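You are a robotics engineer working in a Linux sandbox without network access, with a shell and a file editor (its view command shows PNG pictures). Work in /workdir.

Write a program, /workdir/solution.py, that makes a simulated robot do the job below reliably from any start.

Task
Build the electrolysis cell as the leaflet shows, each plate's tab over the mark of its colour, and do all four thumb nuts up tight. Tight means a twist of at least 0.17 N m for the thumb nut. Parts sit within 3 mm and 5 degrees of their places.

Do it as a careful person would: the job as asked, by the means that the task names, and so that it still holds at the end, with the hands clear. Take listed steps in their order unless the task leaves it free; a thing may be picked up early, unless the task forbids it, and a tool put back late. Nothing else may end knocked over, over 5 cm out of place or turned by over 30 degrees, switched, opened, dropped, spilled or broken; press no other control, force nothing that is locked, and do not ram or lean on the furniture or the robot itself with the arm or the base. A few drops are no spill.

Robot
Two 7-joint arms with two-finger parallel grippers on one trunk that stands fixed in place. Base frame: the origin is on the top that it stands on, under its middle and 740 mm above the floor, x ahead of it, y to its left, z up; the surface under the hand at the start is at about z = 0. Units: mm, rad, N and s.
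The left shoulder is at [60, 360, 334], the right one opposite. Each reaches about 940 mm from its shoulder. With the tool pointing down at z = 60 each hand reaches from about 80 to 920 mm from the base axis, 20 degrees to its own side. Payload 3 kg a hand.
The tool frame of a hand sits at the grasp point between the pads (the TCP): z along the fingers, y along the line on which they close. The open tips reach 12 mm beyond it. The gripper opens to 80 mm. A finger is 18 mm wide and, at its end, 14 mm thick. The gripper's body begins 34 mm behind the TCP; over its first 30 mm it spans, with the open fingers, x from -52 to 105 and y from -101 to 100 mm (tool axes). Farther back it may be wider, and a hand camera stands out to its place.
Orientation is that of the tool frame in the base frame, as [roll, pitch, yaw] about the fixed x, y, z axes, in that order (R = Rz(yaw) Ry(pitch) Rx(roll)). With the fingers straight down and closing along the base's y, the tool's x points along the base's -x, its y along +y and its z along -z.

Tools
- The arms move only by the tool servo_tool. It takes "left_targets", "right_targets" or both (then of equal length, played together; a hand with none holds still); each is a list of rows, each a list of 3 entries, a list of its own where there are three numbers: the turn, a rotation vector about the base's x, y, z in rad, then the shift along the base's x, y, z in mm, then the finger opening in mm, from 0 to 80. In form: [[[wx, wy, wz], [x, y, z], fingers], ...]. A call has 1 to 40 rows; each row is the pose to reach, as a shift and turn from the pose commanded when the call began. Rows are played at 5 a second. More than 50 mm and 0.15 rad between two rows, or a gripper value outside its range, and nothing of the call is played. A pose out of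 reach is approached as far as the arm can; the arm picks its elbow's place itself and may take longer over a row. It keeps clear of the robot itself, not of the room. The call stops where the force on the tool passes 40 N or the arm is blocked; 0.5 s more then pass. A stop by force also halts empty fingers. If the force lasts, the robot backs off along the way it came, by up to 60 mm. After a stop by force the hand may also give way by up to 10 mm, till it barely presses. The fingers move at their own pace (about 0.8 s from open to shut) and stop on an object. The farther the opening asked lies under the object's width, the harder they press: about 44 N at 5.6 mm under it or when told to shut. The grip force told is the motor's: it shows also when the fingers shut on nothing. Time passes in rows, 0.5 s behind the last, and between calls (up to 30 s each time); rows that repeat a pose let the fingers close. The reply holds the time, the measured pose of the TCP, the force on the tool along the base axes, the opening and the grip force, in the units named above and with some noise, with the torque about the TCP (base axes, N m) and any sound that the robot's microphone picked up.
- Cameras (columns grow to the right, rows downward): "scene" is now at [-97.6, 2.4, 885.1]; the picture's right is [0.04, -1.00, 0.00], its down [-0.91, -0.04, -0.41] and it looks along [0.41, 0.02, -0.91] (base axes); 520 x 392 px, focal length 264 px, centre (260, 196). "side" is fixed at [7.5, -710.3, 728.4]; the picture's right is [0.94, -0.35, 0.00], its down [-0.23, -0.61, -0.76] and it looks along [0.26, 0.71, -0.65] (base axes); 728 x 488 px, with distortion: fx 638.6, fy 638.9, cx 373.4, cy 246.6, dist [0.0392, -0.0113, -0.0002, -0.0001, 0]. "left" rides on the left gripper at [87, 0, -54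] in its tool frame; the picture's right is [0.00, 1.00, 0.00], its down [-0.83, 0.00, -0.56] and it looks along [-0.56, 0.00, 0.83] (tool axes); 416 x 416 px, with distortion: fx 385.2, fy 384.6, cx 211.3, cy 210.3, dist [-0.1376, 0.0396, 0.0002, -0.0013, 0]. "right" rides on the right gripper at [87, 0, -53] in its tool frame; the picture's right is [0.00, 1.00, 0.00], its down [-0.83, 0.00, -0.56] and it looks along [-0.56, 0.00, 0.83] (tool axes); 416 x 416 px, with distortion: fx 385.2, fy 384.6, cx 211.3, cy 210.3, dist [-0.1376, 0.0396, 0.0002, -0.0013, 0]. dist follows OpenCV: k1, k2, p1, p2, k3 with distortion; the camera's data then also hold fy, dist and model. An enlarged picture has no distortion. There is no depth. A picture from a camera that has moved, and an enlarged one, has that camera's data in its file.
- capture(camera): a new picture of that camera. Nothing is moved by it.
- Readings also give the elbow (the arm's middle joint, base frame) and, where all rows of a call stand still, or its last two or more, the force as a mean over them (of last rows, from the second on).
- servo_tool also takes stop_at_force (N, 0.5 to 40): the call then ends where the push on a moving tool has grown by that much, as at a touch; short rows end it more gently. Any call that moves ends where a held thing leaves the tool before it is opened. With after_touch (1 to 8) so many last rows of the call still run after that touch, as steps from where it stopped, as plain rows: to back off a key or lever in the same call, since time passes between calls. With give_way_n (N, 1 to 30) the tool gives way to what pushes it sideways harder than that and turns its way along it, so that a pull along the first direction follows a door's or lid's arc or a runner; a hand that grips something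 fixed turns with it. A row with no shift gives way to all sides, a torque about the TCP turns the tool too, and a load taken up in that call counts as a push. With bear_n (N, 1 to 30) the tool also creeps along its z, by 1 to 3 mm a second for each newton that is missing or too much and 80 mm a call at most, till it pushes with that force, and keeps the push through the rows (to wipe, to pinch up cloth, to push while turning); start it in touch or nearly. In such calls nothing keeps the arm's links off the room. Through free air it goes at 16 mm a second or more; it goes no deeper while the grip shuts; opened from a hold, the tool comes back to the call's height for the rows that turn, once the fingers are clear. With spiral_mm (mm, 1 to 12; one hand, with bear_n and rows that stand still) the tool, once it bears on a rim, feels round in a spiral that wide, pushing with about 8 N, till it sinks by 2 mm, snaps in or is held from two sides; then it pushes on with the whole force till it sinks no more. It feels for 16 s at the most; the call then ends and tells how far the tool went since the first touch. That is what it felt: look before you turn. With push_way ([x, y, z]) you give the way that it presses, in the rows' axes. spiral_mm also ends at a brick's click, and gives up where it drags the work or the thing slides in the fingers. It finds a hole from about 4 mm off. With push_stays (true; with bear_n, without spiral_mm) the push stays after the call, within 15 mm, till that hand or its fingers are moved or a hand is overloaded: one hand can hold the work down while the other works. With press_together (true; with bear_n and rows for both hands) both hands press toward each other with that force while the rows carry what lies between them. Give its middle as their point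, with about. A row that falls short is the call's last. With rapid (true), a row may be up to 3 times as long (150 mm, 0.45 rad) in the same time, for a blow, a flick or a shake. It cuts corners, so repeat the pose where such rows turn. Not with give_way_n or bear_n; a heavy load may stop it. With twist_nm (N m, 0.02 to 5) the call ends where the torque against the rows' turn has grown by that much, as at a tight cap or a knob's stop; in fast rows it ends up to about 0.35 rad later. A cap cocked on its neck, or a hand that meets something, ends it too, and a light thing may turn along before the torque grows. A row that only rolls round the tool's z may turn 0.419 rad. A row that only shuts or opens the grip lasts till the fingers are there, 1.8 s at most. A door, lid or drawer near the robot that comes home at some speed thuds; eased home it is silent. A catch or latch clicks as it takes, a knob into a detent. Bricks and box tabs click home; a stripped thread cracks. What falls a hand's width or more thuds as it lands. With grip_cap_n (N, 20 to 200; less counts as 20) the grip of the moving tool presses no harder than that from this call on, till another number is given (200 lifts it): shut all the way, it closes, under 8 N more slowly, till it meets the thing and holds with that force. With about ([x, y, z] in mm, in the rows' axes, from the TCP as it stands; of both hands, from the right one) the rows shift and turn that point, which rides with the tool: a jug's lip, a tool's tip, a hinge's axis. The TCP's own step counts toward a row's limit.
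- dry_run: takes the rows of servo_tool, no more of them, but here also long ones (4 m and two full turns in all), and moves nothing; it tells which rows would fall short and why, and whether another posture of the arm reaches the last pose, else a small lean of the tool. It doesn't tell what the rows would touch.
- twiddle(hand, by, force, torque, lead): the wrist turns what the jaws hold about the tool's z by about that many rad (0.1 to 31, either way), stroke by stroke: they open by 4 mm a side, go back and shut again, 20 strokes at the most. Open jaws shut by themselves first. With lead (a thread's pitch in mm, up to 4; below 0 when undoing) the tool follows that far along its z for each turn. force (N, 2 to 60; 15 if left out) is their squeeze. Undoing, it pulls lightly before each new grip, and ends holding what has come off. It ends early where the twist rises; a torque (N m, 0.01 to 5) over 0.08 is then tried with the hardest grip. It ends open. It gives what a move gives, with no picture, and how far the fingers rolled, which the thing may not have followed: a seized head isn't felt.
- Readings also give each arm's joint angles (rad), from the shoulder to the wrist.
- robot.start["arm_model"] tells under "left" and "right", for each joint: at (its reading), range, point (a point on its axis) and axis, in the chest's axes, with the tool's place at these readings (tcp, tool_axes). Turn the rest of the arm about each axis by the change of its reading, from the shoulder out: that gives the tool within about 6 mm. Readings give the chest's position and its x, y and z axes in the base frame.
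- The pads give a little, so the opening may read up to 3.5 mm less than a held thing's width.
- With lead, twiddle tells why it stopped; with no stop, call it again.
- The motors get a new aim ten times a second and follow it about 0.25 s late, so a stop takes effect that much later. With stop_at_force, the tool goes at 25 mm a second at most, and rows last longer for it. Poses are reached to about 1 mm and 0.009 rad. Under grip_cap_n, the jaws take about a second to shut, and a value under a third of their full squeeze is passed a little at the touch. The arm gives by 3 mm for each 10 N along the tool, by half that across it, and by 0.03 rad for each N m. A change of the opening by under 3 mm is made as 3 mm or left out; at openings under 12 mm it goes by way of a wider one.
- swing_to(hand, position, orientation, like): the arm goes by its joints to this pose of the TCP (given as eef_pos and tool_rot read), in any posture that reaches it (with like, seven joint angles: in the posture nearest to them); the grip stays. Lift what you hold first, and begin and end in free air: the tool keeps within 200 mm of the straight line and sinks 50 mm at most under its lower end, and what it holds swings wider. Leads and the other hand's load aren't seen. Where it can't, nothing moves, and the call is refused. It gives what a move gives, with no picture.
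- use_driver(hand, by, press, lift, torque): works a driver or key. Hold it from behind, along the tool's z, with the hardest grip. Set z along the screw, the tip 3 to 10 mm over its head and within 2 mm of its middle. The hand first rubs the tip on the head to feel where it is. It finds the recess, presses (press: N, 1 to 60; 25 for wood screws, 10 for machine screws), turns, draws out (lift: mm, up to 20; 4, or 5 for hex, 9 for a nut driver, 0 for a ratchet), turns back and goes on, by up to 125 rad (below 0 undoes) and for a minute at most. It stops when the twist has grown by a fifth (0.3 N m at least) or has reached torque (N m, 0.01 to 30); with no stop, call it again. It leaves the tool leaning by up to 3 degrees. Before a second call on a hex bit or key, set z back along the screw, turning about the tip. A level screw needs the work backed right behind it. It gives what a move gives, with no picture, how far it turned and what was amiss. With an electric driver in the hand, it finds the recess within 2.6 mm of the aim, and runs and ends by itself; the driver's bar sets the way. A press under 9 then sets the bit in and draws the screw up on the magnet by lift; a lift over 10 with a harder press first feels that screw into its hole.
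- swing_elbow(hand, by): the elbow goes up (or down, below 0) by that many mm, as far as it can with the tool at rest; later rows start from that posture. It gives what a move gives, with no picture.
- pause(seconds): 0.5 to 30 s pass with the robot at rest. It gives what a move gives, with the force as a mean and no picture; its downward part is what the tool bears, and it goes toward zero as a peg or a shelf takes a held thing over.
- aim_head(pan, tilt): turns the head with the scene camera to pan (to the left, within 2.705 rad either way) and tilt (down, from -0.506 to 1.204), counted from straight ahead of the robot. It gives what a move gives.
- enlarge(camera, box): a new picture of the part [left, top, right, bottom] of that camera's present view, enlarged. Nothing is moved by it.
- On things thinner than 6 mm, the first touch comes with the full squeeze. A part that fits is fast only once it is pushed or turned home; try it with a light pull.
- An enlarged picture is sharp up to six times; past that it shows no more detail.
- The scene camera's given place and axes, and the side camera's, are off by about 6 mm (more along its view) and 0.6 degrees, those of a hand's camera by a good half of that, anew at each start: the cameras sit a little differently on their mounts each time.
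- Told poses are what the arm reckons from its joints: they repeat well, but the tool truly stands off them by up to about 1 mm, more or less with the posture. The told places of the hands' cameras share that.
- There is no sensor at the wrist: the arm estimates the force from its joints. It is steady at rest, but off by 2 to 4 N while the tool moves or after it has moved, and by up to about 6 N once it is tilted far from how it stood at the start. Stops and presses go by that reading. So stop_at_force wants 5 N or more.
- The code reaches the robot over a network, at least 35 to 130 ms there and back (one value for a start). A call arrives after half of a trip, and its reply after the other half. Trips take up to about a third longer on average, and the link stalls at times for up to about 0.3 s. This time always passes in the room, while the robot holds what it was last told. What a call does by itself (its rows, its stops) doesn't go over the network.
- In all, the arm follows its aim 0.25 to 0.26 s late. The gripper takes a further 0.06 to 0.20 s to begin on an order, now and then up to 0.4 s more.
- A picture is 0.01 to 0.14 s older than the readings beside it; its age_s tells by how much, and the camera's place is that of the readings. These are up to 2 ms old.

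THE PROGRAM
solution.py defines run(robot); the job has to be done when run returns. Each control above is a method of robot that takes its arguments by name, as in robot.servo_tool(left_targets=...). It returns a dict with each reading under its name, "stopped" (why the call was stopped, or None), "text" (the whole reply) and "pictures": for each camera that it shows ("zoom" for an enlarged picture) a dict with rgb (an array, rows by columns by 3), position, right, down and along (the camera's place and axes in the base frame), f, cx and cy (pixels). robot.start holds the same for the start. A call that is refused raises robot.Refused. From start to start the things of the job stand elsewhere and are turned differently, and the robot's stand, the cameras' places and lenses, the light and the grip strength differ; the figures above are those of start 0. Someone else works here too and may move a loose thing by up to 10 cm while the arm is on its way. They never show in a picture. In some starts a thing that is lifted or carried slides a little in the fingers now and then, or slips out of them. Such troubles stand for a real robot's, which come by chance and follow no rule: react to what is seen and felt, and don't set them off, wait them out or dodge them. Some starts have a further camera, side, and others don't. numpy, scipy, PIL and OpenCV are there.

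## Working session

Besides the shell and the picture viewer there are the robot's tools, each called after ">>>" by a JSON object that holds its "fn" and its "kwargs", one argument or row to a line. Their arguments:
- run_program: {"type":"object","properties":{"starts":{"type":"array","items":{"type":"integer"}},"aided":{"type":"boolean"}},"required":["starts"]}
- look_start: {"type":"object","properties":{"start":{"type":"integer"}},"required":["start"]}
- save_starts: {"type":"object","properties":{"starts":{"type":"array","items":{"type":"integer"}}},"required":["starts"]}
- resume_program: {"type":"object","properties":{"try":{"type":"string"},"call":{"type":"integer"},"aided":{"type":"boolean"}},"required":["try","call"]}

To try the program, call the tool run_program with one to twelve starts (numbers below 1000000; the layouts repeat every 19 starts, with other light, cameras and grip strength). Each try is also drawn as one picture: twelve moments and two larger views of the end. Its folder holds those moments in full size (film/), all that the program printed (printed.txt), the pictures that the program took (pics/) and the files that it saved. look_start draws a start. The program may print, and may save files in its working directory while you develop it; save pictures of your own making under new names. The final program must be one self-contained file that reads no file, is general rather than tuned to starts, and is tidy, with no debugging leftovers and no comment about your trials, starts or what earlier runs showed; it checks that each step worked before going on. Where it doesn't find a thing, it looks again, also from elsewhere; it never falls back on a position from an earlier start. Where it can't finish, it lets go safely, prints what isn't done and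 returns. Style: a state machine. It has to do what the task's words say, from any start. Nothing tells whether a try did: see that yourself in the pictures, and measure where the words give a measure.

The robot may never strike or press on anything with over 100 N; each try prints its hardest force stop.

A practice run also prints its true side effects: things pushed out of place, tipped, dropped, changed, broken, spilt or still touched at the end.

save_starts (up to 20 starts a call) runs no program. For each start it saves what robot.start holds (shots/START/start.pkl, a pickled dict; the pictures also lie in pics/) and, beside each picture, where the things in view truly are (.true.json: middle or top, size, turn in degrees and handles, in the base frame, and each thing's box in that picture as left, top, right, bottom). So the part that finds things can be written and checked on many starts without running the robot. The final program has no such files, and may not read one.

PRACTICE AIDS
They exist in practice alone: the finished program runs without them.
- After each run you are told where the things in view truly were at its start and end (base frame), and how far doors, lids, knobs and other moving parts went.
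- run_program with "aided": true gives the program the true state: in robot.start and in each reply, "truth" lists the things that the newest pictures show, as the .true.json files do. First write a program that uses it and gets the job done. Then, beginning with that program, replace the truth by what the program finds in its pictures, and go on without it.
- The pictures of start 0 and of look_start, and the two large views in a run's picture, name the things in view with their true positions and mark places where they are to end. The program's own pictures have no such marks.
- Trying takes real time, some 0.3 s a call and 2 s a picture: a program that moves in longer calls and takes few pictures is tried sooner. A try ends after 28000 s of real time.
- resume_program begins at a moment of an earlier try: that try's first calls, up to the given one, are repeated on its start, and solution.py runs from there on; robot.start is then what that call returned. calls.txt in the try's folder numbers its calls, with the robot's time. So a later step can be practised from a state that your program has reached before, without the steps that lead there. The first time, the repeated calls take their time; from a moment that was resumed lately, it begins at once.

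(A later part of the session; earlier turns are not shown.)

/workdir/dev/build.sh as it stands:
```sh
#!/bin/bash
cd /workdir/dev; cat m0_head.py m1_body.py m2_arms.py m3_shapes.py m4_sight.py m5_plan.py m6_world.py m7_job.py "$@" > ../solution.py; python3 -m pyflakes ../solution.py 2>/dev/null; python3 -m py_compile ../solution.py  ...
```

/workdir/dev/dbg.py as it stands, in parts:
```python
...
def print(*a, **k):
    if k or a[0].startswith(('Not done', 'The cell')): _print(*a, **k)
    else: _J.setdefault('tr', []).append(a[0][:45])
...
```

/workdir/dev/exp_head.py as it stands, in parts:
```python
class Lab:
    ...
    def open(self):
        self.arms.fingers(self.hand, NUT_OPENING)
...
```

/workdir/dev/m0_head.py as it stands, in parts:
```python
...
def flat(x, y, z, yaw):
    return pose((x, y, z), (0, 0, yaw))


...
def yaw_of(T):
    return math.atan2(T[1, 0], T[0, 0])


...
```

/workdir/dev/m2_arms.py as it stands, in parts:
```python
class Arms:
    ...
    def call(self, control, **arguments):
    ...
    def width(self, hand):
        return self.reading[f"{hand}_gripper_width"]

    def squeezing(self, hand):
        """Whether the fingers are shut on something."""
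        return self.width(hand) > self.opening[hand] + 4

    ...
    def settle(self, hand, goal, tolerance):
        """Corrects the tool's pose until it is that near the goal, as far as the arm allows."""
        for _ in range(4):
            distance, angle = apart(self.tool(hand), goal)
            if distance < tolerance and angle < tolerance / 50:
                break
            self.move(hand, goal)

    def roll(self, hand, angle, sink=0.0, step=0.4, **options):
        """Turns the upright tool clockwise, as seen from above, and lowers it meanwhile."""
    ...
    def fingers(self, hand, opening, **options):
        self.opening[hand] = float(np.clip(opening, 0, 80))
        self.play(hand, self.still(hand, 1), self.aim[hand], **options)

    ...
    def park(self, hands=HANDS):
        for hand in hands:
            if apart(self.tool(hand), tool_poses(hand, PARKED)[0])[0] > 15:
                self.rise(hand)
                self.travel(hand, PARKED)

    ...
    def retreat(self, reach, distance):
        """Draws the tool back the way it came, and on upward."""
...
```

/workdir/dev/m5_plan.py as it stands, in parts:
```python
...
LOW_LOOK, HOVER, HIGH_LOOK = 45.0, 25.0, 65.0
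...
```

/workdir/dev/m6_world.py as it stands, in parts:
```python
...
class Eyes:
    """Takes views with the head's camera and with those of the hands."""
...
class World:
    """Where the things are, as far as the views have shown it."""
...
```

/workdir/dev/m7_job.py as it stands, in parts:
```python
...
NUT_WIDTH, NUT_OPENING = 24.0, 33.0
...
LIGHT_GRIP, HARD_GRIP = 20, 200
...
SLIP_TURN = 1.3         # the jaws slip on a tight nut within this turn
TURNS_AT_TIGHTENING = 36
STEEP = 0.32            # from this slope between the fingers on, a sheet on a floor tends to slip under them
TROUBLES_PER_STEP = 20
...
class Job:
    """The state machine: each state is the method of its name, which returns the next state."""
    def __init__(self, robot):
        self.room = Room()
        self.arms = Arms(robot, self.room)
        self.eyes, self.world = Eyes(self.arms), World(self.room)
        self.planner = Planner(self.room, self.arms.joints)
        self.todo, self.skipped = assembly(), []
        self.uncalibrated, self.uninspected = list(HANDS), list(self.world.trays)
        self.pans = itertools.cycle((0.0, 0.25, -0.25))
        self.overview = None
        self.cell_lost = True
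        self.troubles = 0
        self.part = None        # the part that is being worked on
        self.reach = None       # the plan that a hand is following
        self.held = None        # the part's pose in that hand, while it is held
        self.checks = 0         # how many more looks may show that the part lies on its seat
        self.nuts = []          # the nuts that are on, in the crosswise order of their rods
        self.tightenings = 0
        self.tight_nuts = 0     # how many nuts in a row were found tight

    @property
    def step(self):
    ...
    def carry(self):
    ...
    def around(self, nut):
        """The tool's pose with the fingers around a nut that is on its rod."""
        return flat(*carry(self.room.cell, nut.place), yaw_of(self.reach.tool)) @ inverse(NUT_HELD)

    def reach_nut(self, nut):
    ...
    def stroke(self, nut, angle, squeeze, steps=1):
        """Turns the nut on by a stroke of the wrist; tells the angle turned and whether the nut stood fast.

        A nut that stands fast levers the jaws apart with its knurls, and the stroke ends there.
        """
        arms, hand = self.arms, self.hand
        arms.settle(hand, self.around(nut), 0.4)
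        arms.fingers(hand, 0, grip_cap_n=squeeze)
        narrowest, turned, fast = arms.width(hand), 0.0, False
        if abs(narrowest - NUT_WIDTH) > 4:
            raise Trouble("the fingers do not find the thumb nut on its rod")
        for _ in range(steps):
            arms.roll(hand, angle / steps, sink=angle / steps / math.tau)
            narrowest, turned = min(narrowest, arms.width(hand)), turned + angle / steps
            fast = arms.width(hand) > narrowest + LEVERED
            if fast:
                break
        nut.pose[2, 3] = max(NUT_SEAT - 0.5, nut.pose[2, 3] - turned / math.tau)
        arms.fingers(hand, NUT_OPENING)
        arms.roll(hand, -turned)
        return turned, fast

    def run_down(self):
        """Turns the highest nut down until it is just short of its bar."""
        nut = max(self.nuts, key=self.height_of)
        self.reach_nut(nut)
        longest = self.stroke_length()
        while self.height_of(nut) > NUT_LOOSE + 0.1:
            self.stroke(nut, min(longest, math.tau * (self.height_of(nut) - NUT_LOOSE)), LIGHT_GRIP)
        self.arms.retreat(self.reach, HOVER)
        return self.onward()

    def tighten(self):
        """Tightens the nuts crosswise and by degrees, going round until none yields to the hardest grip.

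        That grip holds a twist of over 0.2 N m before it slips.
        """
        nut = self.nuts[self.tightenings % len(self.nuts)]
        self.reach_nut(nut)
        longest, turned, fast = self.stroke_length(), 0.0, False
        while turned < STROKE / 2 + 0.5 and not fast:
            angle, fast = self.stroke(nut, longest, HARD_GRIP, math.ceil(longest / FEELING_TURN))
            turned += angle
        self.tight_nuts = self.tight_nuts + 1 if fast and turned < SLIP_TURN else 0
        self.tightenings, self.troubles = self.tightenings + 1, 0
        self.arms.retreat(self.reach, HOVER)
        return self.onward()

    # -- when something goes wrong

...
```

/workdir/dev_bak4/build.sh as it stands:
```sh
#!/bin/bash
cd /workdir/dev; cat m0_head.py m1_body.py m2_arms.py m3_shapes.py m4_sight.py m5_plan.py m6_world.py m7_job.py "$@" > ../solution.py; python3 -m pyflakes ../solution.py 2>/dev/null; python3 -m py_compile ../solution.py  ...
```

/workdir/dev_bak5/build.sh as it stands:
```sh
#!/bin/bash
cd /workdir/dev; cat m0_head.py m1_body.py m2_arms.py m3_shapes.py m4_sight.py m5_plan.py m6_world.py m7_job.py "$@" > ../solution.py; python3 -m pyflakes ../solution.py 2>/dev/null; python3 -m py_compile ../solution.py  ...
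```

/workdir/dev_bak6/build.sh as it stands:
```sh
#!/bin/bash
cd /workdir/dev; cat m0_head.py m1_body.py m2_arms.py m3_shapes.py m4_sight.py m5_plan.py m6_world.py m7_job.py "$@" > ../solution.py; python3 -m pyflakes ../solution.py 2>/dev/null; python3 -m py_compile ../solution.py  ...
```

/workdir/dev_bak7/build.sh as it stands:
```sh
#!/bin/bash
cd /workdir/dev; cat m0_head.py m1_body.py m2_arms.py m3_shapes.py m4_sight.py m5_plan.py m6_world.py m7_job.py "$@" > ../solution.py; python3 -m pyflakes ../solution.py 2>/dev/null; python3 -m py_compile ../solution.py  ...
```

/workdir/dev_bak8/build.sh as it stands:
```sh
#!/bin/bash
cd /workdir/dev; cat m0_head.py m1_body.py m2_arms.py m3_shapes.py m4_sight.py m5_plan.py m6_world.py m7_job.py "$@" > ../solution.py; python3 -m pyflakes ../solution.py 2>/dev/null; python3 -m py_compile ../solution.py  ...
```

```bash
cd /workdir; cp -r dev dev_bak9; python3 - <<'EOF'
p='dev/m7_job.py'; s=open(p).read()
def rep(a,b):
    global s
    assert s.count(a)==1,(a,s.count(a)); s=s.replace(a,b)
rep('''TURNS_AT_TIGHTENING = 36
''','''KNURL_TURN = math.tau / 8   # from one knurl to the next
SLOW_PASS = 0.44        # the turn, up to where the jaws slipped, in which they twist a nut hardest
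PASS_GAIN = 0.025       # about how far a nut yields to one such pass
FIRM_GRIP = 34.0        # a hardest grip that falls short of this force is made up for by slow passes
TURNS_AT_TIGHTENING = 36
''')
rep('''        self.tight_nuts = 0     # how many nuts in a row were found tight
''','''        self.tight_nuts = 0     # how many nuts in a row were found tight
        self.grip_force = 0.0   # of the jaws in their last stroke
''')
rep('''        narrowest, turned, fast = arms.width(hand), 0.0, False
''','''        self.grip_force = arms.grip_force(hand)
        narrowest, turned, fast = arms.width(hand), 0.0, False
''')
rep('''    def run_down(self):
''','''    def snug_up(self, nut, slipped_at):
        """Works a tight nut on by slow passes over the edge of a knurl: the weaker the grip, the more passes."""
        arms, hand = self.arms, self.hand
        start = (slipped_at - SLOW_PASS) % KNURL_TURN
        for n in range(min(5, round((FIRM_GRIP - self.grip_force) / 2.5))):
            arms.settle(hand, self.around(nut) @ flat(0, 0, 0, start + n * PASS_GAIN), 0.4)
            arms.fingers(hand, 0, grip_cap_n=HARD_GRIP)
            arms.roll(hand, SLOW_PASS, step=SLOW_PASS / 39)
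            arms.fingers(hand, NUT_OPENING)

    def run_down(self):
''')
rep('''        self.tightenings, self.troubles = self.tightenings + 1, 0
        self.arms.retreat(self.reach, HOVER)
''','''        self.tightenings, self.troubles = self.tightenings + 1, 0
        if self.tight_nuts:
            self.snug_up(nut, angle)
        self.arms.retreat(self.reach, HOVER)
''')
open(p,'w').write(s)
p='dev/m2_arms.py'; s=open(p).read()
rep('''    def squeezing(self, hand):
''','''    def grip_force(self, hand):
        return self.reading[f"{hand}_gripper_force"]

    def squeezing(self, hand):
''')
open(p,'w').write(s)
EOF
cat > dev/probe.py <<'EOF'


def _nut(job, nut, truth=None):
    place = carry(job.room.cell, nut.place)
    ts = [t for t in truth or job.arms.reading.get("truth") or [] if t["name"] == "thumb nut" and math.dist(t["centre"][:2], place[:2]) < 10]
    return ts[0]["yaw"] if ts else float("nan")
_snug = Job.snug_up
def _snugged(self, nut, at):
    a = _nut(self, nut); _snug(self, nut, at)
    print("snug nut", [n is nut for n in self.nuts].index(True), "grip", self.grip_force, "gain %.0f deg" % ((a - _nut(self, nut) + 180) % 360 - 180))
Job.snug_up = _snugged
def probe(job):
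    arms = job.arms
    for k, nut in enumerate(job.nuts):
        job.reach_nut(nut); hand = job.hand; y0 = _nut(job, nut); loads = []
        for _ in range(5):
            goal = job.around(nut)
            arms.settle(hand, goal @ flat(0, 0, 0, (yaw_of(goal) - math.radians(_nut(job, nut))) % (math.pi / 4)), 0.4)
            z = np.mean([arms.call("pause", seconds=0.5)[hand + "_moment"][2] for _ in range(2)])
            arms.fingers(hand, 0, grip_cap_n=HARD_GRIP); g = arms.grip_force(hand)
            arms.roll(hand, 0.06); loads.append(arms.reading[hand + "_moment"][2] - z)
            arms.fingers(hand, NUT_OPENING)
        print("PROBE nut", k, hand, "grip", g, "mean %.2f N m" % np.mean(loads), np.round(loads, 2).tolist(), "yielded %.0f deg in all" % ((y0 - _nut(job, nut) + 180) % 360 - 180))
        arms.retreat(job.reach, HOVER)
    arms.park()
EOF
cat > dev/probe_resume.py <<'EOF'


def run(robot):
    L = Lab(robot); job = L.job; job.nuts = L.nuts; job.todo = []
    job.cell_lost, job.uncalibrated, job.uninspected = False, [], []
    Eyes.look = lambda self, hand: self.arms.call("capture", camera=hand)
    World.sight_cell = lambda *a: None
    for _ in range(4): job.tighten()
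    print("tight", job.tight_nuts)
    probe(job)
EOF
cat > dev/probe_full.py <<'EOF'


def run(robot):
    job = Job(robot); job.run()
    print("job ended at", job.arms.reading["clock"])
    if len(job.nuts) == 4: probe(job)
EOF
dev/build.sh exp_head.py probe.py probe_resume.py
```

```text
2590 ../solution.py
```

>>> {"fn": "resume_program", "kwargs": {
  "try": "049_start200",
  "call": 1118,
  "aided": true
}}

```text
start 200: the program ran to its end; ended at 1950 s after 374 calls; force stops 0; side effects: none; picture: runs/056_start200/film.png
truly, at the start (base frame, mm): cell base middle [200.0, 37.0, 40.0], turned 8.0 degrees; cell gasket middle [267.0, 345.0, 20.0], turned -98.0 degrees; anode plate middle [366.0, 207.0, 20.0], turned -74.0 degrees; membrane frame middle [366.0, 343.0, 20.0], turned -99.0 degrees; cathode plate middle [265.0, 193.0, 20.0], turned -90.0 degrees; cell gasket middle [468.0, 192.0, 20.0], turned -88.0 degrees; top cell block middle [161.0, -217.0, 9.0], turned -27.0 degrees; clamp bar middle [399.0, -193.0, 18.0], turned -85.0 degrees; clamp bar middle [432.0, -237.0, 15.0], turned -93.0 degrees; thumb nut middle [468.0, -27.0, 8.0], turned 45.0 degrees; thumb nut middle [356.0, -384.0, 8.0], turned 20.0 degrees; thumb nut middle [320.0, 29.0, 8.0], turned 148.0 degrees; thumb nut middle [411.0, 2.0, 8.0], turned -5.0 degrees; leaflet middle [629.0, 0.0, 133.0], turned -90.0 degrees
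truly, at the end (base frame, mm): cell base middle [200.0, 34.0, 40.0], turned 7.0 degrees; cell gasket middle [200.0, 34.0, 44.0], turned -173.0 degrees; anode plate middle [189.0, 32.0, 34.0], turned 8.0 degrees; membrane frame middle [200.0, 34.0, 38.0], turned -173.0 degrees; cathode plate middle [212.0, 35.0, 41.0], turned 8.0 degrees; cell gasket middle [200.0, 34.0, 31.0], turned 7.0 degrees; top cell block middle [200.0, 34.0, 55.0], turned 8.0 degrees; clamp bar middle [175.0, 30.0, 68.0], turned 7.0 degrees; clamp bar middle [225.0, 37.0, 68.0], turned 7.0 degrees; thumb nut middle [180.0, -9.0, 79.0], turned -134.0 degrees; thumb nut middle [231.0, -2.0, 79.0], turned -41.0 degrees; thumb nut middle [169.0, 70.0, 79.0], turned 164.0 degrees; thumb nut middle [221.0, 77.0, 79.0], turned 115.0 degrees
snug nut 0 grip 24.1 gain 5 deg
snug nut 1 grip 24.2 gain 4 deg
snug nut 2 grip 23.9 gain 6 deg
snug nut 3 grip 24.5 gain 4 deg
tight 4
PROBE nut 0 right grip 24.2 mean 0.30 N m [0.24, 0.32, 0.4, 0.18, 0.34] yielded 1 deg in all
PROBE nut 1 right grip 24.2 mean 0.27 N m [0.28, 0.29, 0.18, 0.34, 0.28] yielded 1 deg in all
PROBE nut 2 right grip 24.0 mean 0.28 N m [0.18, 0.3, 0.3, 0.41, 0.18] yielded 1 deg in all
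PROBE nut 3 right grip 24.0 mean 0.30 N m [0.34, 0.32, 0.35, 0.3, 0.18] yielded 1 deg in all
```

```bash
cd /workdir; python3 - <<'EOF'
p='dev/probe.py'; s=open(p).read()
s=s.replace('''y0 = _nut(job, nut); loads = []
''','''y0 = _nut(job, nut); loads = []
        if y0 != y0: print("PROBE nut", k, "not listed"); arms.retreat(job.reach, HOVER); continue
''')
s=s.replace('''    print("snug nut", [n is nut for n in self.nuts].index(True), "grip", self.grip_force, "gain %.0f deg" % ((a - _nut(self, nut) + 180) % 360 - 180))''','''    _GAINS.append("%d:%.0f" % ([n is nut for n in self.nuts].index(True), (a - _nut(self, nut) + 180) % 360 - 180))''')
s=s.replace("_snug = Job.snug_up","_snug = Job.snug_up; _GAINS = []")
s=s.replace('''    arms = job.arms
    for k''','''    arms = job.arms; print("visits", job.tightenings, "gains", _GAINS)
    for k''')
open(p,'w').write(s)
EOF
dev/build.sh probe.py probe_full.py
```

```text
2522 ../solution.py
```

>>> {"fn": "run_program", "kwargs": {
  "starts": [57,43,75,94,91,21,72,86,82,39,58,66],
  "aided": true
}}

```text
start 57: the program ran to its end; ended at 2314 s after 1681 calls; force stops 1, the hardest at 40 N; side effects: none; picture: runs/057_start57/film.png
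truly, at the start (base frame, mm): cell base middle [238.0, 20.0, 40.0], turned 27.0 degrees; cell gasket middle [261.0, 337.0, 20.0], turned -95.0 degrees; anode plate middle [373.0, 211.0, 20.0], turned -86.0 degrees; membrane frame middle [345.0, 342.0, 20.0], turned -100.0 degrees; cathode plate middle [274.0, 203.0, 20.0], turned -99.0 degrees; cell gasket middle [460.0, 220.0, 14.0], turned -97.0 degrees; top cell block middle [141.0, -165.0, 9.0], turned 157.0 degrees; clamp bar middle [423.0, -237.0, 17.0], turned -85.0 degrees; clamp bar middle [388.0, -292.0, 18.0], turned -89.0 degrees; thumb nut middle [289.0, -126.0, 8.0], turned -18.0 degrees; thumb nut middle [592.0, -280.0, 8.0], turned 4.0 degrees; thumb nut middle [468.0, -192.0, 12.0], turned 135.0 degrees; thumb nut middle [414.0, -330.0, 12.0], turned 168.0 degrees; leaflet middle [634.0, -1.0, 133.0], turned -89.0 degrees
truly, at the end (base frame, mm): cell base middle [238.0, 18.0, 40.0], turned 26.0 degrees; cell gasket middle [238.0, 18.0, 31.0], turned -154.0 degrees; anode plate middle [228.0, 13.0, 34.0], turned 26.0 degrees; membrane frame middle [239.0, 19.0, 37.0], turned -154.0 degrees; cathode plate middle [250.0, 24.0, 41.0], turned 26.0 degrees; cell gasket middle [239.0, 18.0, 44.0], turned -154.0 degrees; top cell block middle [238.0, 19.0, 54.0], turned -154.0 degrees; clamp bar middle [261.0, 30.0, 67.0], turned -154.0 degrees; clamp bar middle [216.0, 8.0, 67.0], turned -154.0 degrees; thumb nut middle [244.0, 66.0, 79.0], turned -150.0 degrees; thumb nut middle [198.0, 43.0, 79.0], turned -30.0 degrees; thumb nut middle [279.0, -6.0, 79.0], turned 155.0 degrees; thumb nut middle [233.0, -29.0, 79.0], turned -176.0 degrees
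The cell is built and its four nuts are tight.
job ended at 2121.2
visits 16 gains ['0:9', '1:6', '2:0', '0:7', '1:-1', '2:0', '3:5']
PROBE nut 0 right grip 21.1 mean 0.33 N m [0.08, 0.64, 0.2, 0.5, 0.24] yielded 7 deg in all
PROBE nut 1 right grip 20.8 mean 0.32 N m [0.3, 0.23, 0.36, 0.33, 0.36] yielded 1 deg in all
PROBE nut 2 right grip 20.3 mean 0.22 N m [0.02, 0.37, 0.02, 0.33, 0.36] yielded 0 deg in all
PROBE nut 3 right grip 20.7 mean 0.29 N m [0.34, 0.36, 0.29, 0.16, 0.3] yielded 2 deg in all

start 43: the program ran to its end; ended at 2198 s after 1579 calls; force stops 0; side effects: none; picture: runs/057_start43/film.png
truly, at the start (base frame, mm): cell base middle [215.0, 36.0, 40.0], turned -164.0 degrees; cell gasket middle [213.0, 399.0, 20.0], turned -88.0 degrees; anode plate middle [330.0, 257.0, 20.0], turned -94.0 degrees; membrane frame middle [321.0, 400.0, 20.0], turned -77.0 degrees; cathode plate middle [229.0, 274.0, 20.0], turned -93.0 degrees; cell gasket middle [405.0, 245.0, 20.0], turned -90.0 degrees; top cell block middle [200.0, -217.0, 9.0], turned -124.0 degrees; clamp bar middle [355.0, -196.0, 18.0], turned -91.0 degrees; clamp bar middle [340.0, -239.0, 18.0], turned -96.0 degrees; thumb nut middle [344.0, -283.0, 12.0], turned 85.0 degrees; thumb nut middle [65.0, -63.0, 8.0], turned 10.0 degrees; thumb nut middle [358.0, -82.0, 9.0], turned 29.0 degrees; thumb nut middle [510.0, -231.0, 8.0], turned 152.0 degrees; leaflet middle [558.0, 43.0, 133.0], turned -88.0 degrees
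truly, at the end (base frame, mm): cell base middle [215.0, 35.0, 40.0], turned -164.0 degrees; cell gasket middle [215.0, 34.0, 44.0], turned -164.0 degrees; anode plate middle [226.0, 38.0, 34.0], turned -164.0 degrees; membrane frame middle [215.0, 35.0, 38.0], turned -165.0 degrees; cathode plate middle [203.0, 32.0, 41.0], turned -164.0 degrees; cell gasket middle [215.0, 34.0, 31.0], turned -164.0 degrees; top cell block middle [215.0, 35.0, 55.0], turned -164.0 degrees; clamp bar middle [239.0, 41.0, 68.0], turned -164.0 degrees; clamp bar middle [190.0, 27.0, 68.0], turned -165.0 degrees; thumb nut middle [200.0, -11.0, 79.0], turned -31.0 degrees; thumb nut middle [179.0, 66.0, 79.0], turned -132.0 degrees; thumb nut middle [229.0, 80.0, 79.0], turned 121.0 degrees; thumb nut middle [250.0, 3.0, 79.0], turned -68.0 degrees
truly, parts that move: teal kit box lid flap turns from 90 (shut) to 0 (open) degrees: 0 at the start, 0 to 0 on the way, 0 at the end; teal kit box lid turns from 90 (shut) to 0 (open) degrees: 0 at the start, 0 to 0 on the way, 0 at the end
CARRY: the part slipped out of the fingers
GRIP: the fingers do not hold the gasket
GRIP: the part slipped out of the fingers
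CARRY: the part slipped out of the fingers
The cell is built and its four nuts are tight.
job ended at 1993.9
visits 12 gains ['0:5', '1:5', '2:7', '3:6']
PROBE nut 0 right grip 22.4 mean 0.26 N m [0.22, 0.26, 0.23, 0.24, 0.37] yielded 1 deg in all
PROBE nut 1 right grip 21.8 mean 0.29 N m [0.16, 0.37, 0.29, 0.32, 0.32] yielded 0 deg in all
PROBE nut 2 right grip 22.1 mean 0.31 N m [0.38, 0.19, 0.2, 0.44, 0.35] yielded 1 deg in all
PROBE nut 3 right grip 22.2 mean 0.25 N m [0.31, 0.18, 0.2, 0.26, 0.28] yielded 1 deg in all

start 75: the program ran to its end; ended at 2396 s after 1669 calls; force stops 2, the hardest at 40 N; side effects: none; picture: runs/057_start75/film.png
truly, at the start (base frame, mm): cell base middle [166.0, 77.0, 40.0], turned -105.0 degrees; cell gasket middle [214.0, 453.0, 20.0], turned -90.0 degrees; anode plate middle [311.0, 314.0, 20.0], turned -110.0 degrees; membrane frame middle [298.0, 443.0, 20.0], turned -85.0 degrees; cathode plate middle [207.0, 309.0, 20.0], turned -94.0 degrees; cell gasket middle [403.0, 324.0, 14.0], turned -91.0 degrees; top cell block middle [200.0, -163.0, 9.0], turned 127.0 degrees; clamp bar middle [340.0, -95.0, 18.0], turned -89.0 degrees; clamp bar middle [356.0, -154.0, 18.0], turned -96.0 degrees; thumb nut middle [427.0, 63.0, 8.0], turned -38.0 degrees; thumb nut middle [280.0, 69.0, 8.0], turned 165.0 degrees; thumb nut middle [298.0, -6.0, 8.0], turned -131.0 degrees; leaflet middle [579.0, 100.0, 133.0], turned -90.0 degrees
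truly, at the end (base frame, mm): cell base middle [167.0, 74.0, 40.0], turned -106.0 degrees; cell gasket middle [167.0, 74.0, 31.0], turned -106.0 degrees; anode plate middle [171.0, 85.0, 34.0], turned -106.0 degrees; membrane frame middle [168.0, 74.0, 37.0], turned 74.0 degrees; cathode plate middle [164.0, 63.0, 41.0], turned -106.0 degrees; cell gasket middle [167.0, 74.0, 44.0], turned -107.0 degrees; top cell block middle [167.0, 75.0, 54.0], turned 74.0 degrees; clamp bar middle [161.0, 50.0, 67.0], turned -107.0 degrees; clamp bar middle [174.0, 99.0, 67.0], turned -106.0 degrees; thumb nut middle [136.0, 110.0, 79.0], turned 39.0 degrees; thumb nut middle [122.0, 61.0, 79.0], turned 114.0 degrees; thumb nut middle [213.0, 88.0, 79.0], turned 19.0 degrees; thumb nut middle [198.0, 38.0, 79.0], turned -105.0 degrees
CHOOSE: there is no way to take the cathode plate as it seems to lie
APPROACH: the thumb nut is not where it was
The cell is built and its four nuts are tight.
job ended at 2186.2
visits 16 gains ['0:17', '1:7', '0:7', '1:7', '2:7', '3:7']
PROBE nut 0 right grip 21.5 mean 0.27 N m [0.15, 0.23, 0.3, 0.19, 0.48] yielded 3 deg in all
PROBE nut 1 right grip 21.5 mean 0.30 N m [0.26, 0.25, 0.51, 0.17, 0.3] yielded 4 deg in all
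PROBE nut 2 right grip 21.7 mean 0.28 N m [0.38, 0.3, 0.24, 0.34, 0.12] yielded 1 deg in all
PROBE nut 3 right grip 21.7 mean 0.16 N m [0.22, 0.12, 0.1, 0.2, 0.14] yielded 2 deg in all

start 94: the program ran to its end; ended at 2290 s after 1596 calls; force stops 1, the hardest at 40 N; side effects: none; picture: runs/057_start94/film.png
truly, at the start (base frame, mm): cell base middle [166.0, 77.0, 40.0], turned -105.0 degrees; cell gasket middle [213.0, 453.0, 20.0], turned -90.0 degrees; anode plate middle [311.0, 314.0, 20.0], turned -110.0 degrees; membrane frame middle [298.0, 443.0, 20.0], turned -85.0 degrees; cathode plate middle [207.0, 309.0, 20.0], turned -94.0 degrees; cell gasket middle [402.0, 324.0, 14.0], turned -91.0 degrees; top cell block middle [200.0, -163.0, 9.0], turned 127.0 degrees; clamp bar middle [340.0, -95.0, 18.0], turned -89.0 degrees; clamp bar middle [356.0, -154.0, 18.0], turned -96.0 degrees; thumb nut middle [427.0, 63.0, 8.0], turned -38.0 degrees; thumb nut middle [340.0, -236.0, 12.0], turned 55.0 degrees; thumb nut middle [280.0, 69.0, 8.0], turned 165.0 degrees; thumb nut middle [298.0, -6.0, 8.0], turned -131.0 degrees; leaflet middle [579.0, 100.0, 133.0], turned -90.0 degrees
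truly, at the end (base frame, mm): cell base middle [167.0, 73.0, 40.0], turned -106.0 degrees; cell gasket middle [167.0, 73.0, 31.0], turned -106.0 degrees; anode plate middle [170.0, 85.0, 34.0], turned -106.0 degrees; membrane frame middle [167.0, 73.0, 37.0], turned -106.0 degrees; cathode plate middle [164.0, 62.0, 41.0], turned -105.0 degrees; cell gasket middle [167.0, 73.0, 44.0], turned -106.0 degrees; top cell block middle [167.0, 74.0, 54.0], turned 74.0 degrees; clamp bar middle [159.0, 49.0, 67.0], turned -107.0 degrees; clamp bar middle [173.0, 98.0, 67.0], turned -106.0 degrees; thumb nut middle [135.0, 109.0, 79.0], turned 18.0 degrees; thumb nut middle [121.0, 59.0, 79.0], turned 146.0 degrees; thumb nut middle [212.0, 87.0, 79.0], turned 45.0 degrees; thumb nut middle [198.0, 37.0, 79.0], turned -89.0 degrees
GRIP: the right hand fell short
APPROACH: the left arm has no clear way
APPROACH: no plan for taking the cathode plate holds
The cell is built and its four nuts are tight.
job ended at 2076.9
visits 12 gains ['0:8', '1:9', '2:7', '3:7']
PROBE nut 0 right grip 21.8 mean 0.22 N m [0.2, 0.16, 0.34, 0.22, 0.18] yielded 11 deg in all
PROBE nut 1 right grip 21.8 mean 0.18 N m [0.09, 0.24, 0.24, 0.16, 0.14] yielded 15 deg in all
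PROBE nut 2 right grip 22.1 mean 0.24 N m [0.12, 0.29, 0.26, 0.2, 0.34] yielded 1 deg in all
PROBE nut 3 right grip 22.1 mean 0.28 N m [0.36, 0.25, 0.22, 0.22, 0.34] yielded 5 deg in all

start 91: the program ran to its end; ended at 1792 s after 1412 calls; force stops 0; side effects: none; picture: runs/057_start91/film.png
truly, at the start (base frame, mm): cell base middle [317.0, -36.0, 40.0], turned -170.0 degrees; cell gasket middle [288.0, 344.0, 19.0], turned -100.0 degrees; anode plate middle [360.0, 208.0, 20.0], turned -93.0 degrees; membrane frame middle [389.0, 341.0, 17.0], turned -103.0 degrees; cathode plate middle [266.0, 209.0, 20.0], turned -92.0 degrees; cell gasket middle [455.0, 191.0, 20.0], turned -89.0 degrees; top cell block middle [130.0, -178.0, 9.0], turned -40.0 degrees; clamp bar middle [419.0, -172.0, 8.0], turned -88.0 degrees; clamp bar middle [405.0, -294.0, 18.0], turned -100.0 degrees; thumb nut middle [573.0, -344.0, 8.0], turned -27.0 degrees; thumb nut middle [226.0, -175.0, 8.0], turned 142.0 degrees; thumb nut middle [508.0, -200.0, 10.0], turned -7.0 degrees; thumb nut middle [458.0, -45.0, 8.0], turned -168.0 degrees; leaflet middle [632.0, -28.0, 133.0], turned -89.0 degrees
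truly, at the end (base frame, mm): cell base middle [315.0, -31.0, 40.0], turned -170.0 degrees; cell gasket middle [315.0, -31.0, 44.0], turned 10.0 degrees; anode plate middle [326.0, -29.0, 34.0], turned -169.0 degrees; membrane frame middle [314.0, -32.0, 38.0], turned -169.0 degrees; cathode plate middle [303.0, -34.0, 41.0], turned -169.0 degrees; cell gasket middle [315.0, -31.0, 31.0], turned -169.0 degrees; top cell block middle [314.0, -32.0, 55.0], turned 10.0 degrees; clamp bar middle [289.0, -36.0, 68.0], turned -170.0 degrees; clamp bar middle [340.0, -26.0, 68.0], turned -170.0 degrees; thumb nut middle [282.0, 4.0, 79.0], turned 65.0 degrees; thumb nut middle [333.0, 13.0, 79.0], turned -39.0 degrees; thumb nut middle [347.0, -66.0, 79.0], turned -117.0 degrees; thumb nut middle [296.0, -75.0, 79.0], turned -133.0 degrees
GRIP: the part slipped out of the fingers
GRIP: the fingers met something on their way to the membrane frame
SET_DOWN: the part slipped out of the fingers
The cell is built and its four nuts are tight.
job ended at 1614.7
visits 12 gains ['0:4', '1:5', '2:5', '3:5']
PROBE nut 0 left grip 22.9 mean 0.24 N m [0.21, 0.19, 0.33, 0.15, 0.31] yielded 1 deg in all
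PROBE nut 1 left grip 22.8 mean 0.37 N m [0.4, 0.22, 0.43, 0.44, 0.35] yielded 1 deg in all
PROBE nut 2 left grip 23.0 mean 0.34 N m [0.34, 0.34, 0.32, 0.64, 0.05] yielded 1 deg in all
PROBE nut 3 left grip 22.7 mean 0.25 N m [0.19, 0.43, 0.2, 0.12, 0.32] yielded 1 deg in all

start 21: the program ran to its end; ended at 1893 s after 1428 calls; force stops 0; side effects: none; picture: runs/057_start21/film.png
truly, at the start (base frame, mm): cell base middle [290.0, 5.0, 40.0], turned 31.0 degrees; cell gasket middle [269.0, 347.0, 20.0], turned -89.0 degrees; anode plate middle [363.0, 220.0, 20.0], turned -88.0 degrees; membrane frame middle [442.0, 358.0, 6.0], turned -87.0 degrees; cathode plate middle [275.0, 202.0, 20.0], turned -91.0 degrees; cell gasket middle [452.0, 223.0, 14.0], turned -103.0 degrees; top cell block middle [260.0, -175.0, 9.0], turned -67.0 degrees; clamp bar middle [409.0, -200.0, 18.0], turned -82.0 degrees; clamp bar middle [389.0, -270.0, 18.0], turned -90.0 degrees; thumb nut middle [279.0, -416.0, 8.0], turned -129.0 degrees; thumb nut middle [448.0, -61.0, 8.0], turned -19.0 degrees; thumb nut middle [450.0, -396.0, 8.0], turned -160.0 degrees; thumb nut middle [281.0, -320.0, 8.0], turned 162.0 degrees; leaflet middle [623.0, -35.0, 133.0], turned -89.0 degrees
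truly, at the end (base frame, mm): cell base middle [290.0, 4.0, 40.0], turned 30.0 degrees; cell gasket middle [289.0, 4.0, 44.0], turned -150.0 degrees; anode plate middle [280.0, -2.0, 34.0], turned 30.0 degrees; membrane frame middle [289.0, 4.0, 38.0], turned -150.0 degrees; cathode plate middle [300.0, 10.0, 41.0], turned 30.0 degrees; cell gasket middle [289.0, 4.0, 31.0], turned -151.0 degrees; top cell block middle [290.0, 4.0, 55.0], turned 30.0 degrees; clamp bar middle [267.0, -8.0, 68.0], turned -150.0 degrees; clamp bar middle [311.0, 17.0, 68.0], turned -150.0 degrees; thumb nut middle [247.0, 26.0, 79.0], turned -35.0 degrees; thumb nut middle [292.0, 52.0, 79.0], turned -58.0 degrees; thumb nut middle [287.0, -43.0, 79.0], turned 43.0 degrees; thumb nut middle [332.0, -18.0, 79.0], turned -101.0 degrees
The cell is built and its four nuts are tight.
job ended at 1699.8
visits 12 gains ['0:4', '1:5', '2:7', '3:5']
PROBE nut 0 right grip 22.6 mean 0.27 N m [0.35, 0.23, 0.25, 0.2, 0.34] yielded 0 deg in all
PROBE nut 1 right grip 22.8 mean 0.25 N m [0.24, 0.27, 0.22, 0.27, 0.25] yielded 1 deg in all
PROBE nut 2 right grip 22.7 mean 0.30 N m [0.2, 0.38, 0.3, 0.5, 0.1] yielded 1 deg in all
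PROBE nut 3 right grip 23.4 mean 0.27 N m [0.26, 0.12, 0.38, 0.34, 0.25] yielded 1 deg in all

start 72: the program ran to its end; ended at 1727 s after 1364 calls; force stops 0; side effects: none; picture: runs/057_start72/film.png
truly, at the start (base frame, mm): cell base middle [317.0, -36.0, 40.0], turned -170.0 degrees; cell gasket middle [288.0, 344.0, 19.0], turned -100.0 degrees; anode plate middle [360.0, 208.0, 20.0], turned -93.0 degrees; membrane frame middle [389.0, 341.0, 17.0], turned -103.0 degrees; cathode plate middle [266.0, 209.0, 20.0], turned -92.0 degrees; cell gasket middle [455.0, 191.0, 20.0], turned -89.0 degrees; top cell block middle [130.0, -178.0, 9.0], turned -40.0 degrees; clamp bar middle [419.0, -172.0, 8.0], turned -88.0 degrees; clamp bar middle [405.0, -294.0, 18.0], turned -100.0 degrees; thumb nut middle [573.0, -344.0, 8.0], turned -27.0 degrees; thumb nut middle [226.0, -175.0, 8.0], turned 142.0 degrees; thumb nut middle [508.0, -200.0, 10.0], turned -7.0 degrees; thumb nut middle [458.0, -45.0, 8.0], turned -168.0 degrees; leaflet middle [632.0, -28.0, 133.0], turned -89.0 degrees
truly, at the end (base frame, mm): cell base middle [316.0, -38.0, 40.0], turned -171.0 degrees; cell gasket middle [316.0, -38.0, 44.0], turned -171.0 degrees; anode plate middle [328.0, -35.0, 34.0], turned -171.0 degrees; membrane frame middle [317.0, -37.0, 38.0], turned 9.0 degrees; cathode plate middle [305.0, -40.0, 41.0], turned -171.0 degrees; cell gasket middle [316.0, -37.0, 31.0], turned 9.0 degrees; top cell block middle [316.0, -37.0, 55.0], turned 9.0 degrees; clamp bar middle [291.0, -41.0, 68.0], turned -171.0 degrees; clamp bar middle [342.0, -33.0, 68.0], turned -171.0 degrees; thumb nut middle [284.0, -2.0, 79.0], turned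 59.0 degrees; thumb nut middle [336.0, 6.0, 79.0], turned -48.0 degrees; thumb nut middle [348.0, -73.0, 79.0], turned -149.0 degrees; thumb nut middle [297.0, -81.0, 79.0], turned -128.0 degrees
The cell is built and its four nuts are tight.
job ended at 1547.6
visits 12 gains ['0:5', '1:5', '2:5', '3:5']
PROBE nut 0 left grip 23.0 mean 0.24 N m [0.22, 0.32, 0.23, 0.26, 0.19] yielded 1 deg in all
PROBE nut 1 left grip 23.2 mean 0.31 N m [0.26, 0.35, 0.38, 0.2, 0.35] yielded 1 deg in all
PROBE nut 2 left grip 22.5 mean 0.29 N m [0.28, 0.32, 0.3, 0.3, 0.25] yielded 1 deg in all
PROBE nut 3 left grip 22.9 mean 0.27 N m [0.28, 0.28, 0.32, 0.22, 0.26] yielded 1 deg in all

start 86: the program ran to its end; ended at 366 s after 223 calls; force stops 0; side effects: none; picture: runs/057_start86/film.png
truly, at the start (base frame, mm): cell base middle [200.0, 37.0, 40.0], turned 8.0 degrees; cell gasket middle [267.0, 345.0, 20.0], turned -98.0 degrees; anode plate middle [366.0, 207.0, 20.0], turned -74.0 degrees; membrane frame middle [366.0, 343.0, 20.0], turned -99.0 degrees; cathode plate middle [265.0, 193.0, 20.0], turned -90.0 degrees; cell gasket middle [468.0, 192.0, 20.0], turned -88.0 degrees; top cell block middle [161.0, -217.0, 9.0], turned -27.0 degrees; clamp bar middle [399.0, -193.0, 18.0], turned -85.0 degrees; clamp bar middle [432.0, -237.0, 15.0], turned -93.0 degrees; thumb nut middle [468.0, -27.0, 8.0], turned 45.0 degrees; thumb nut middle [356.0, -384.0, 8.0], turned 20.0 degrees; thumb nut middle [320.0, 29.0, 8.0], turned 148.0 degrees; thumb nut middle [411.0, 2.0, 8.0], turned -5.0 degrees; leaflet middle [629.0, 0.0, 133.0], turned -90.0 degrees
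truly, at the end (base frame, mm): cell base middle [200.0, 37.0, 40.0], turned 8.0 degrees; cell gasket middle [190.0, 52.0, 49.0], turned 7.0 degrees; anode plate middle [366.0, 207.0, 20.0], turned -74.0 degrees; membrane frame middle [366.0, 343.0, 20.0], turned -99.0 degrees; cathode plate middle [265.0, 193.0, 20.0], turned -90.0 degrees; cell gasket middle [195.0, 53.0, 44.0], turned 8.0 degrees; top cell block middle [161.0, -217.0, 9.0], turned -27.0 degrees; clamp bar middle [399.0, -193.0, 18.0], turned -85.0 degrees; clamp bar middle [432.0, -237.0, 15.0], turned -93.0 degrees; thumb nut middle [468.0, -27.0, 8.0], turned 45.0 degrees; thumb nut middle [356.0, -384.0, 8.0], turned 20.0 degrees; thumb nut middle [320.0, 29.0, 8.0], turned 148.0 degrees; thumb nut middle [411.0, 2.0, 8.0], turned -5.0 degrees
CARRY: the part slipped out of the fingers
CHECK: the gasket is not on the cell
ALIGN: the right hand did not get where it should: stopped in row 3 (right hand): the force on the tool changed by as much as was asked; the commanded pose now lies on the row's line, as far along as the tool got
ALIGN: the right hand did not get where it should: stopped in row 3 (right hand): the force on the tool changed by as much as was asked; the commanded pose now lies on the row's line, as far along as the tool got
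ALIGN: the right hand did not get where it should: stopped in row 3 (right hand): the force on the tool changed by as much as was asked; the commanded pose now lies on the row's line, as far along as the tool got
CARRY: the part slipped out of the fingers
CHECK: the gasket is not on the cell
APPROACH: the gasket is not where it was
APPROACH: the gasket is not where it was
APPROACH: the gasket is not where it was
APPROACH: the gasket is not where it was
APPROACH: the gasket is not where it was
APPROACH: the gasket is not where it was
Not done: gasket not on; anode plate not on; membrane frame not on; cathode plate not on; gasket not on; top block not on; clamp bar not on; clamp bar not on; thumb nut not on; thumb nut not on; thumb nut not on; thumb nut not on; thumb nuts not all tight
job ended at 365.3

start 82: the program ran to its end; ended at 1743 s after 1353 calls; force stops 0; side effects: none; picture: runs/057_start82/film.png
truly, at the start (base frame, mm): cell base middle [366.0, -7.0, 40.0], turned 6.0 degrees; cell gasket middle [255.0, 352.0, 20.0], turned -91.0 degrees; anode plate middle [360.0, 207.0, 20.0], turned -90.0 degrees; membrane frame middle [357.0, 341.0, 20.0], turned -75.0 degrees; cathode plate middle [278.0, 200.0, 20.0], turned -90.0 degrees; cell gasket middle [463.0, 202.0, 20.0], turned -83.0 degrees; top cell block middle [236.0, -293.0, 9.0], turned -161.0 degrees; clamp bar middle [401.0, -225.0, 18.0], turned -93.0 degrees; clamp bar middle [404.0, -279.0, 18.0], turned -90.0 degrees; thumb nut middle [404.0, -353.0, 12.0], turned -84.0 degrees; thumb nut middle [222.0, 21.0, 8.0], turned -98.0 degrees; thumb nut middle [313.0, -119.0, 8.0], turned 138.0 degrees; thumb nut middle [490.0, -178.0, 12.0], turned 70.0 degrees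; leaflet middle [627.0, -20.0, 133.0], turned -89.0 degrees
truly, at the end (base frame, mm): cell base middle [365.0, -8.0, 40.0], turned 6.0 degrees; cell gasket middle [365.0, -8.0, 44.0], turned -174.0 degrees; anode plate middle [354.0, -9.0, 34.0], turned 6.0 degrees; membrane frame middle [365.0, -8.0, 38.0], turned 6.0 degrees; cathode plate middle [377.0, -7.0, 41.0], turned 6.0 degrees; cell gasket middle [365.0, -8.0, 31.0], turned 7.0 degrees; top cell block middle [365.0, -8.0, 55.0], turned -174.0 degrees; clamp bar middle [391.0, -5.0, 68.0], turned 6.0 degrees; clamp bar middle [340.0, -10.0, 68.0], turned -174.0 degrees; thumb nut middle [395.0, -45.0, 79.0], turned 177.0 degrees; thumb nut middle [387.0, 34.0, 79.0], turned -81.0 degrees; thumb nut middle [343.0, -51.0, 79.0], turned -141.0 degrees; thumb nut middle [335.0, 29.0, 79.0], turned -110.0 degrees
The cell is built and its four nuts are tight.
job ended at 1560.2
visits 12 gains ['0:5', '1:5', '2:4', '3:5']
PROBE nut 0 right grip 24.1 mean 0.25 N m [0.38, 0.34, 0.26, 0.22, 0.07] yielded 1 deg in all
PROBE nut 1 right grip 23.8 mean 0.22 N m [0.24, 0.24, 0.22, 0.14, 0.26] yielded 1 deg in all
PROBE nut 2 right grip 23.9 mean 0.27 N m [0.27, 0.38, 0.24, 0.18, 0.27] yielded 1 deg in all
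PROBE nut 3 right grip 24.2 mean 0.35 N m [0.28, 0.34, 0.44, 0.2, 0.46] yielded 1 deg in all

start 39: the program ran to its end; ended at 1832 s after 1444 calls; force stops 0; side effects: none; picture: runs/057_start39/film.png
truly, at the start (base frame, mm): cell base middle [179.0, -48.0, 40.0], turned -109.0 degrees; cell gasket middle [275.0, 345.0, 20.0], turned -83.0 degrees; anode plate middle [342.0, 216.0, 20.0], turned -89.0 degrees; membrane frame middle [369.0, 352.0, 20.0], turned -93.0 degrees; cathode plate middle [261.0, 220.0, 20.0], turned -93.0 degrees; cell gasket middle [424.0, 185.0, 16.0], turned -89.0 degrees; top cell block middle [235.0, -313.0, 9.0], turned 81.0 degrees; clamp bar middle [405.0, -250.0, 18.0], turned -85.0 degrees; clamp bar middle [422.0, -310.0, 17.0], turned -90.0 degrees; thumb nut middle [436.0, -173.0, 12.0], turned 74.0 degrees; thumb nut middle [449.0, -413.0, 8.0], turned 166.0 degrees; thumb nut middle [611.0, -273.0, 8.0], turned -69.0 degrees; thumb nut middle [325.0, -15.0, 8.0], turned -61.0 degrees; leaflet middle [630.0, -30.0, 133.0], turned -89.0 degrees
truly, at the end (base frame, mm): cell base middle [177.0, -46.0, 40.0], turned -110.0 degrees; cell gasket middle [178.0, -46.0, 44.0], turned -110.0 degrees; anode plate middle [182.0, -35.0, 34.0], turned -110.0 degrees; membrane frame middle [177.0, -46.0, 38.0], turned -110.0 degrees; cathode plate middle [174.0, -58.0, 41.0], turned -110.0 degrees; cell gasket middle [178.0, -46.0, 31.0], turned -110.0 degrees; top cell block middle [178.0, -45.0, 55.0], turned -110.0 degrees; clamp bar middle [185.0, -22.0, 68.0], turned -110.0 degrees; clamp bar middle [168.0, -70.0, 68.0], turned -111.0 degrees; thumb nut middle [149.0, -8.0, 79.0], turned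 161.0 degrees; thumb nut middle [131.0, -57.0, 79.0], turned -13.0 degrees; thumb nut middle [224.0, -35.0, 79.0], turned 5.0 degrees; thumb nut middle [206.0, -84.0, 79.0], turned -96.0 degrees
GRIP: the part slipped out of the fingers
The cell is built and its four nuts are tight.
job ended at 1632.9
visits 12 gains ['0:4', '1:3', '2:4', '3:4']
PROBE nut 0 left grip 25.9 mean 0.35 N m [0.22, 0.12, 0.53, 0.25, 0.62] yielded 1 deg in all
PROBE nut 1 left grip 26.2 mean 0.30 N m [0.34, 0.42, 0.22, 0.38, 0.16] yielded 1 deg in all
PROBE nut 2 left grip 26.5 mean 0.29 N m [0.31, 0.38, 0.21, 0.04, 0.54] yielded 2 deg in all
PROBE nut 3 left grip 26.1 mean 0.39 N m [0.36, 0.24, 0.4, 0.45, 0.5] yielded 1 deg in all

start 58: the program ran to its end; ended at 1714 s after 1357 calls; force stops 0; side effects: none; picture: runs/057_start58/film.png
truly, at the start (base frame, mm): cell base middle [179.0, -48.0, 40.0], turned -109.0 degrees; cell gasket middle [275.0, 344.0, 20.0], turned -83.0 degrees; anode plate middle [342.0, 216.0, 20.0], turned -89.0 degrees; membrane frame middle [369.0, 352.0, 20.0], turned -93.0 degrees; cathode plate middle [261.0, 220.0, 20.0], turned -93.0 degrees; cell gasket middle [425.0, 185.0, 16.0], turned -90.0 degrees; top cell block middle [235.0, -313.0, 9.0], turned 81.0 degrees; clamp bar middle [405.0, -250.0, 18.0], turned -85.0 degrees; clamp bar middle [422.0, -310.0, 17.0], turned -90.0 degrees; thumb nut middle [436.0, -173.0, 12.0], turned 74.0 degrees; thumb nut middle [449.0, -413.0, 8.0], turned 166.0 degrees; thumb nut middle [611.0, -273.0, 8.0], turned -69.0 degrees; thumb nut middle [325.0, -15.0, 8.0], turned -61.0 degrees; leaflet middle [630.0, -30.0, 133.0], turned -89.0 degrees
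truly, at the end (base frame, mm): cell base middle [179.0, -48.0, 40.0], turned -109.0 degrees; cell gasket middle [179.0, -48.0, 44.0], turned 71.0 degrees; anode plate middle [183.0, -37.0, 34.0], turned -109.0 degrees; membrane frame middle [179.0, -49.0, 38.0], turned -108.0 degrees; cathode plate middle [176.0, -60.0, 41.0], turned -109.0 degrees; cell gasket middle [180.0, -48.0, 31.0], turned -109.0 degrees; top cell block middle [179.0, -48.0, 55.0], turned 72.0 degrees; clamp bar middle [187.0, -24.0, 68.0], turned -109.0 degrees; clamp bar middle [171.0, -72.0, 68.0], turned -109.0 degrees; thumb nut middle [150.0, -11.0, 79.0], turned 125.0 degrees; thumb nut middle [133.0, -60.0, 79.0], turned 2.0 degrees; thumb nut middle [225.0, -37.0, 79.0], turned 21.0 degrees; thumb nut middle [209.0, -86.0, 79.0], turned -96.0 degrees
The cell is built and its four nuts are tight.
job ended at 1529.5
visits 12 gains ['0:2', '1:2', '2:4', '3:3']
PROBE nut 0 left grip 27.9 mean 0.40 N m [0.62, 0.28, 0.38, 0.48, 0.26] yielded 0 deg in all
PROBE nut 1 left grip 28.1 mean 0.36 N m [0.33, 0.37, 0.48, 0.14, 0.5] yielded 2 deg in all
PROBE nut 2 left grip 28.4 mean 0.30 N m [0.26, 0.27, 0.28, 0.38, 0.32] yielded 2 deg in all
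PROBE nut 3 left grip 27.4 mean 0.35 N m [0.5, 0.23, 0.08, 0.62, 0.34] yielded 1 deg in all

start 66: the program ran to its end; ended at 1673 s after 1334 calls; force stops 0; side effects: none; picture: runs/057_start66/film.png
truly, at the start (base frame, mm): cell base middle [159.0, 124.0, 40.0], turned -175.0 degrees; cell gasket middle [261.0, 452.0, 20.0], turned -94.0 degrees; anode plate middle [368.0, 321.0, 20.0], turned -95.0 degrees; membrane frame middle [438.0, 457.0, 6.0], turned -89.0 degrees; cathode plate middle [279.0, 305.0, 20.0], turned -93.0 degrees; cell gasket middle [455.0, 295.0, 20.0], turned -90.0 degrees; top cell block middle [125.0, -162.0, 9.0], turned -31.0 degrees; clamp bar middle [405.0, -97.0, 18.0], turned -100.0 degrees; clamp bar middle [407.0, -201.0, 18.0], turned -97.0 degrees; thumb nut middle [254.0, -89.0, 8.0], turned -172.0 degrees; thumb nut middle [448.0, 127.0, 8.0], turned 137.0 degrees; thumb nut middle [533.0, -223.0, 8.0], turned 172.0 degrees; thumb nut middle [464.0, -149.0, 12.0], turned -2.0 degrees; leaflet middle [606.0, 138.0, 133.0], turned -88.0 degrees
truly, at the end (base frame, mm): cell base middle [160.0, 124.0, 40.0], turned -175.0 degrees; cell gasket middle [160.0, 124.0, 44.0], turned -176.0 degrees; anode plate middle [172.0, 125.0, 34.0], turned -175.0 degrees; membrane frame middle [160.0, 124.0, 38.0], turned 5.0 degrees; cathode plate middle [148.0, 122.0, 41.0], turned -175.0 degrees; cell gasket middle [160.0, 123.0, 31.0], turned 5.0 degrees; top cell block middle [160.0, 124.0, 55.0], turned -175.0 degrees; clamp bar middle [185.0, 125.0, 68.0], turned 5.0 degrees; clamp bar middle [134.0, 121.0, 68.0], turned 5.0 degrees; thumb nut middle [137.0, 82.0, 79.0], turned -30.0 degrees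; thumb nut middle [183.0, 166.0, 79.0], turned -52.0 degrees; thumb nut middle [189.0, 86.0, 79.0], turned -10.0 degrees; thumb nut middle [131.0, 161.0, 79.0], turned 98.0 degrees
APPROACH: the thumb nut is not where it was
The cell is built and its four nuts are tight.
job ended at 1475.3
visits 12 gains ['0:1', '1:1', '2:2', '3:2']
PROBE nut 0 right grip 31.9 mean 0.42 N m [0.52, 0.44, 0.45, 0.3, 0.42] yielded 1 deg in all
PROBE nut 1 right grip 32.2 mean 0.41 N m [0.38, 0.5, 0.43, 0.38, 0.39] yielded 2 deg in all
PROBE nut 2 right grip 31.6 mean 0.40 N m [0.42, 0.45, 0.29, 0.4, 0.44] yielded 1 deg in all
PROBE nut 3 right grip 32.3 mean 0.45 N m [0.56, 0.31, 0.41, 0.58, 0.42] yielded 1 deg in all
```

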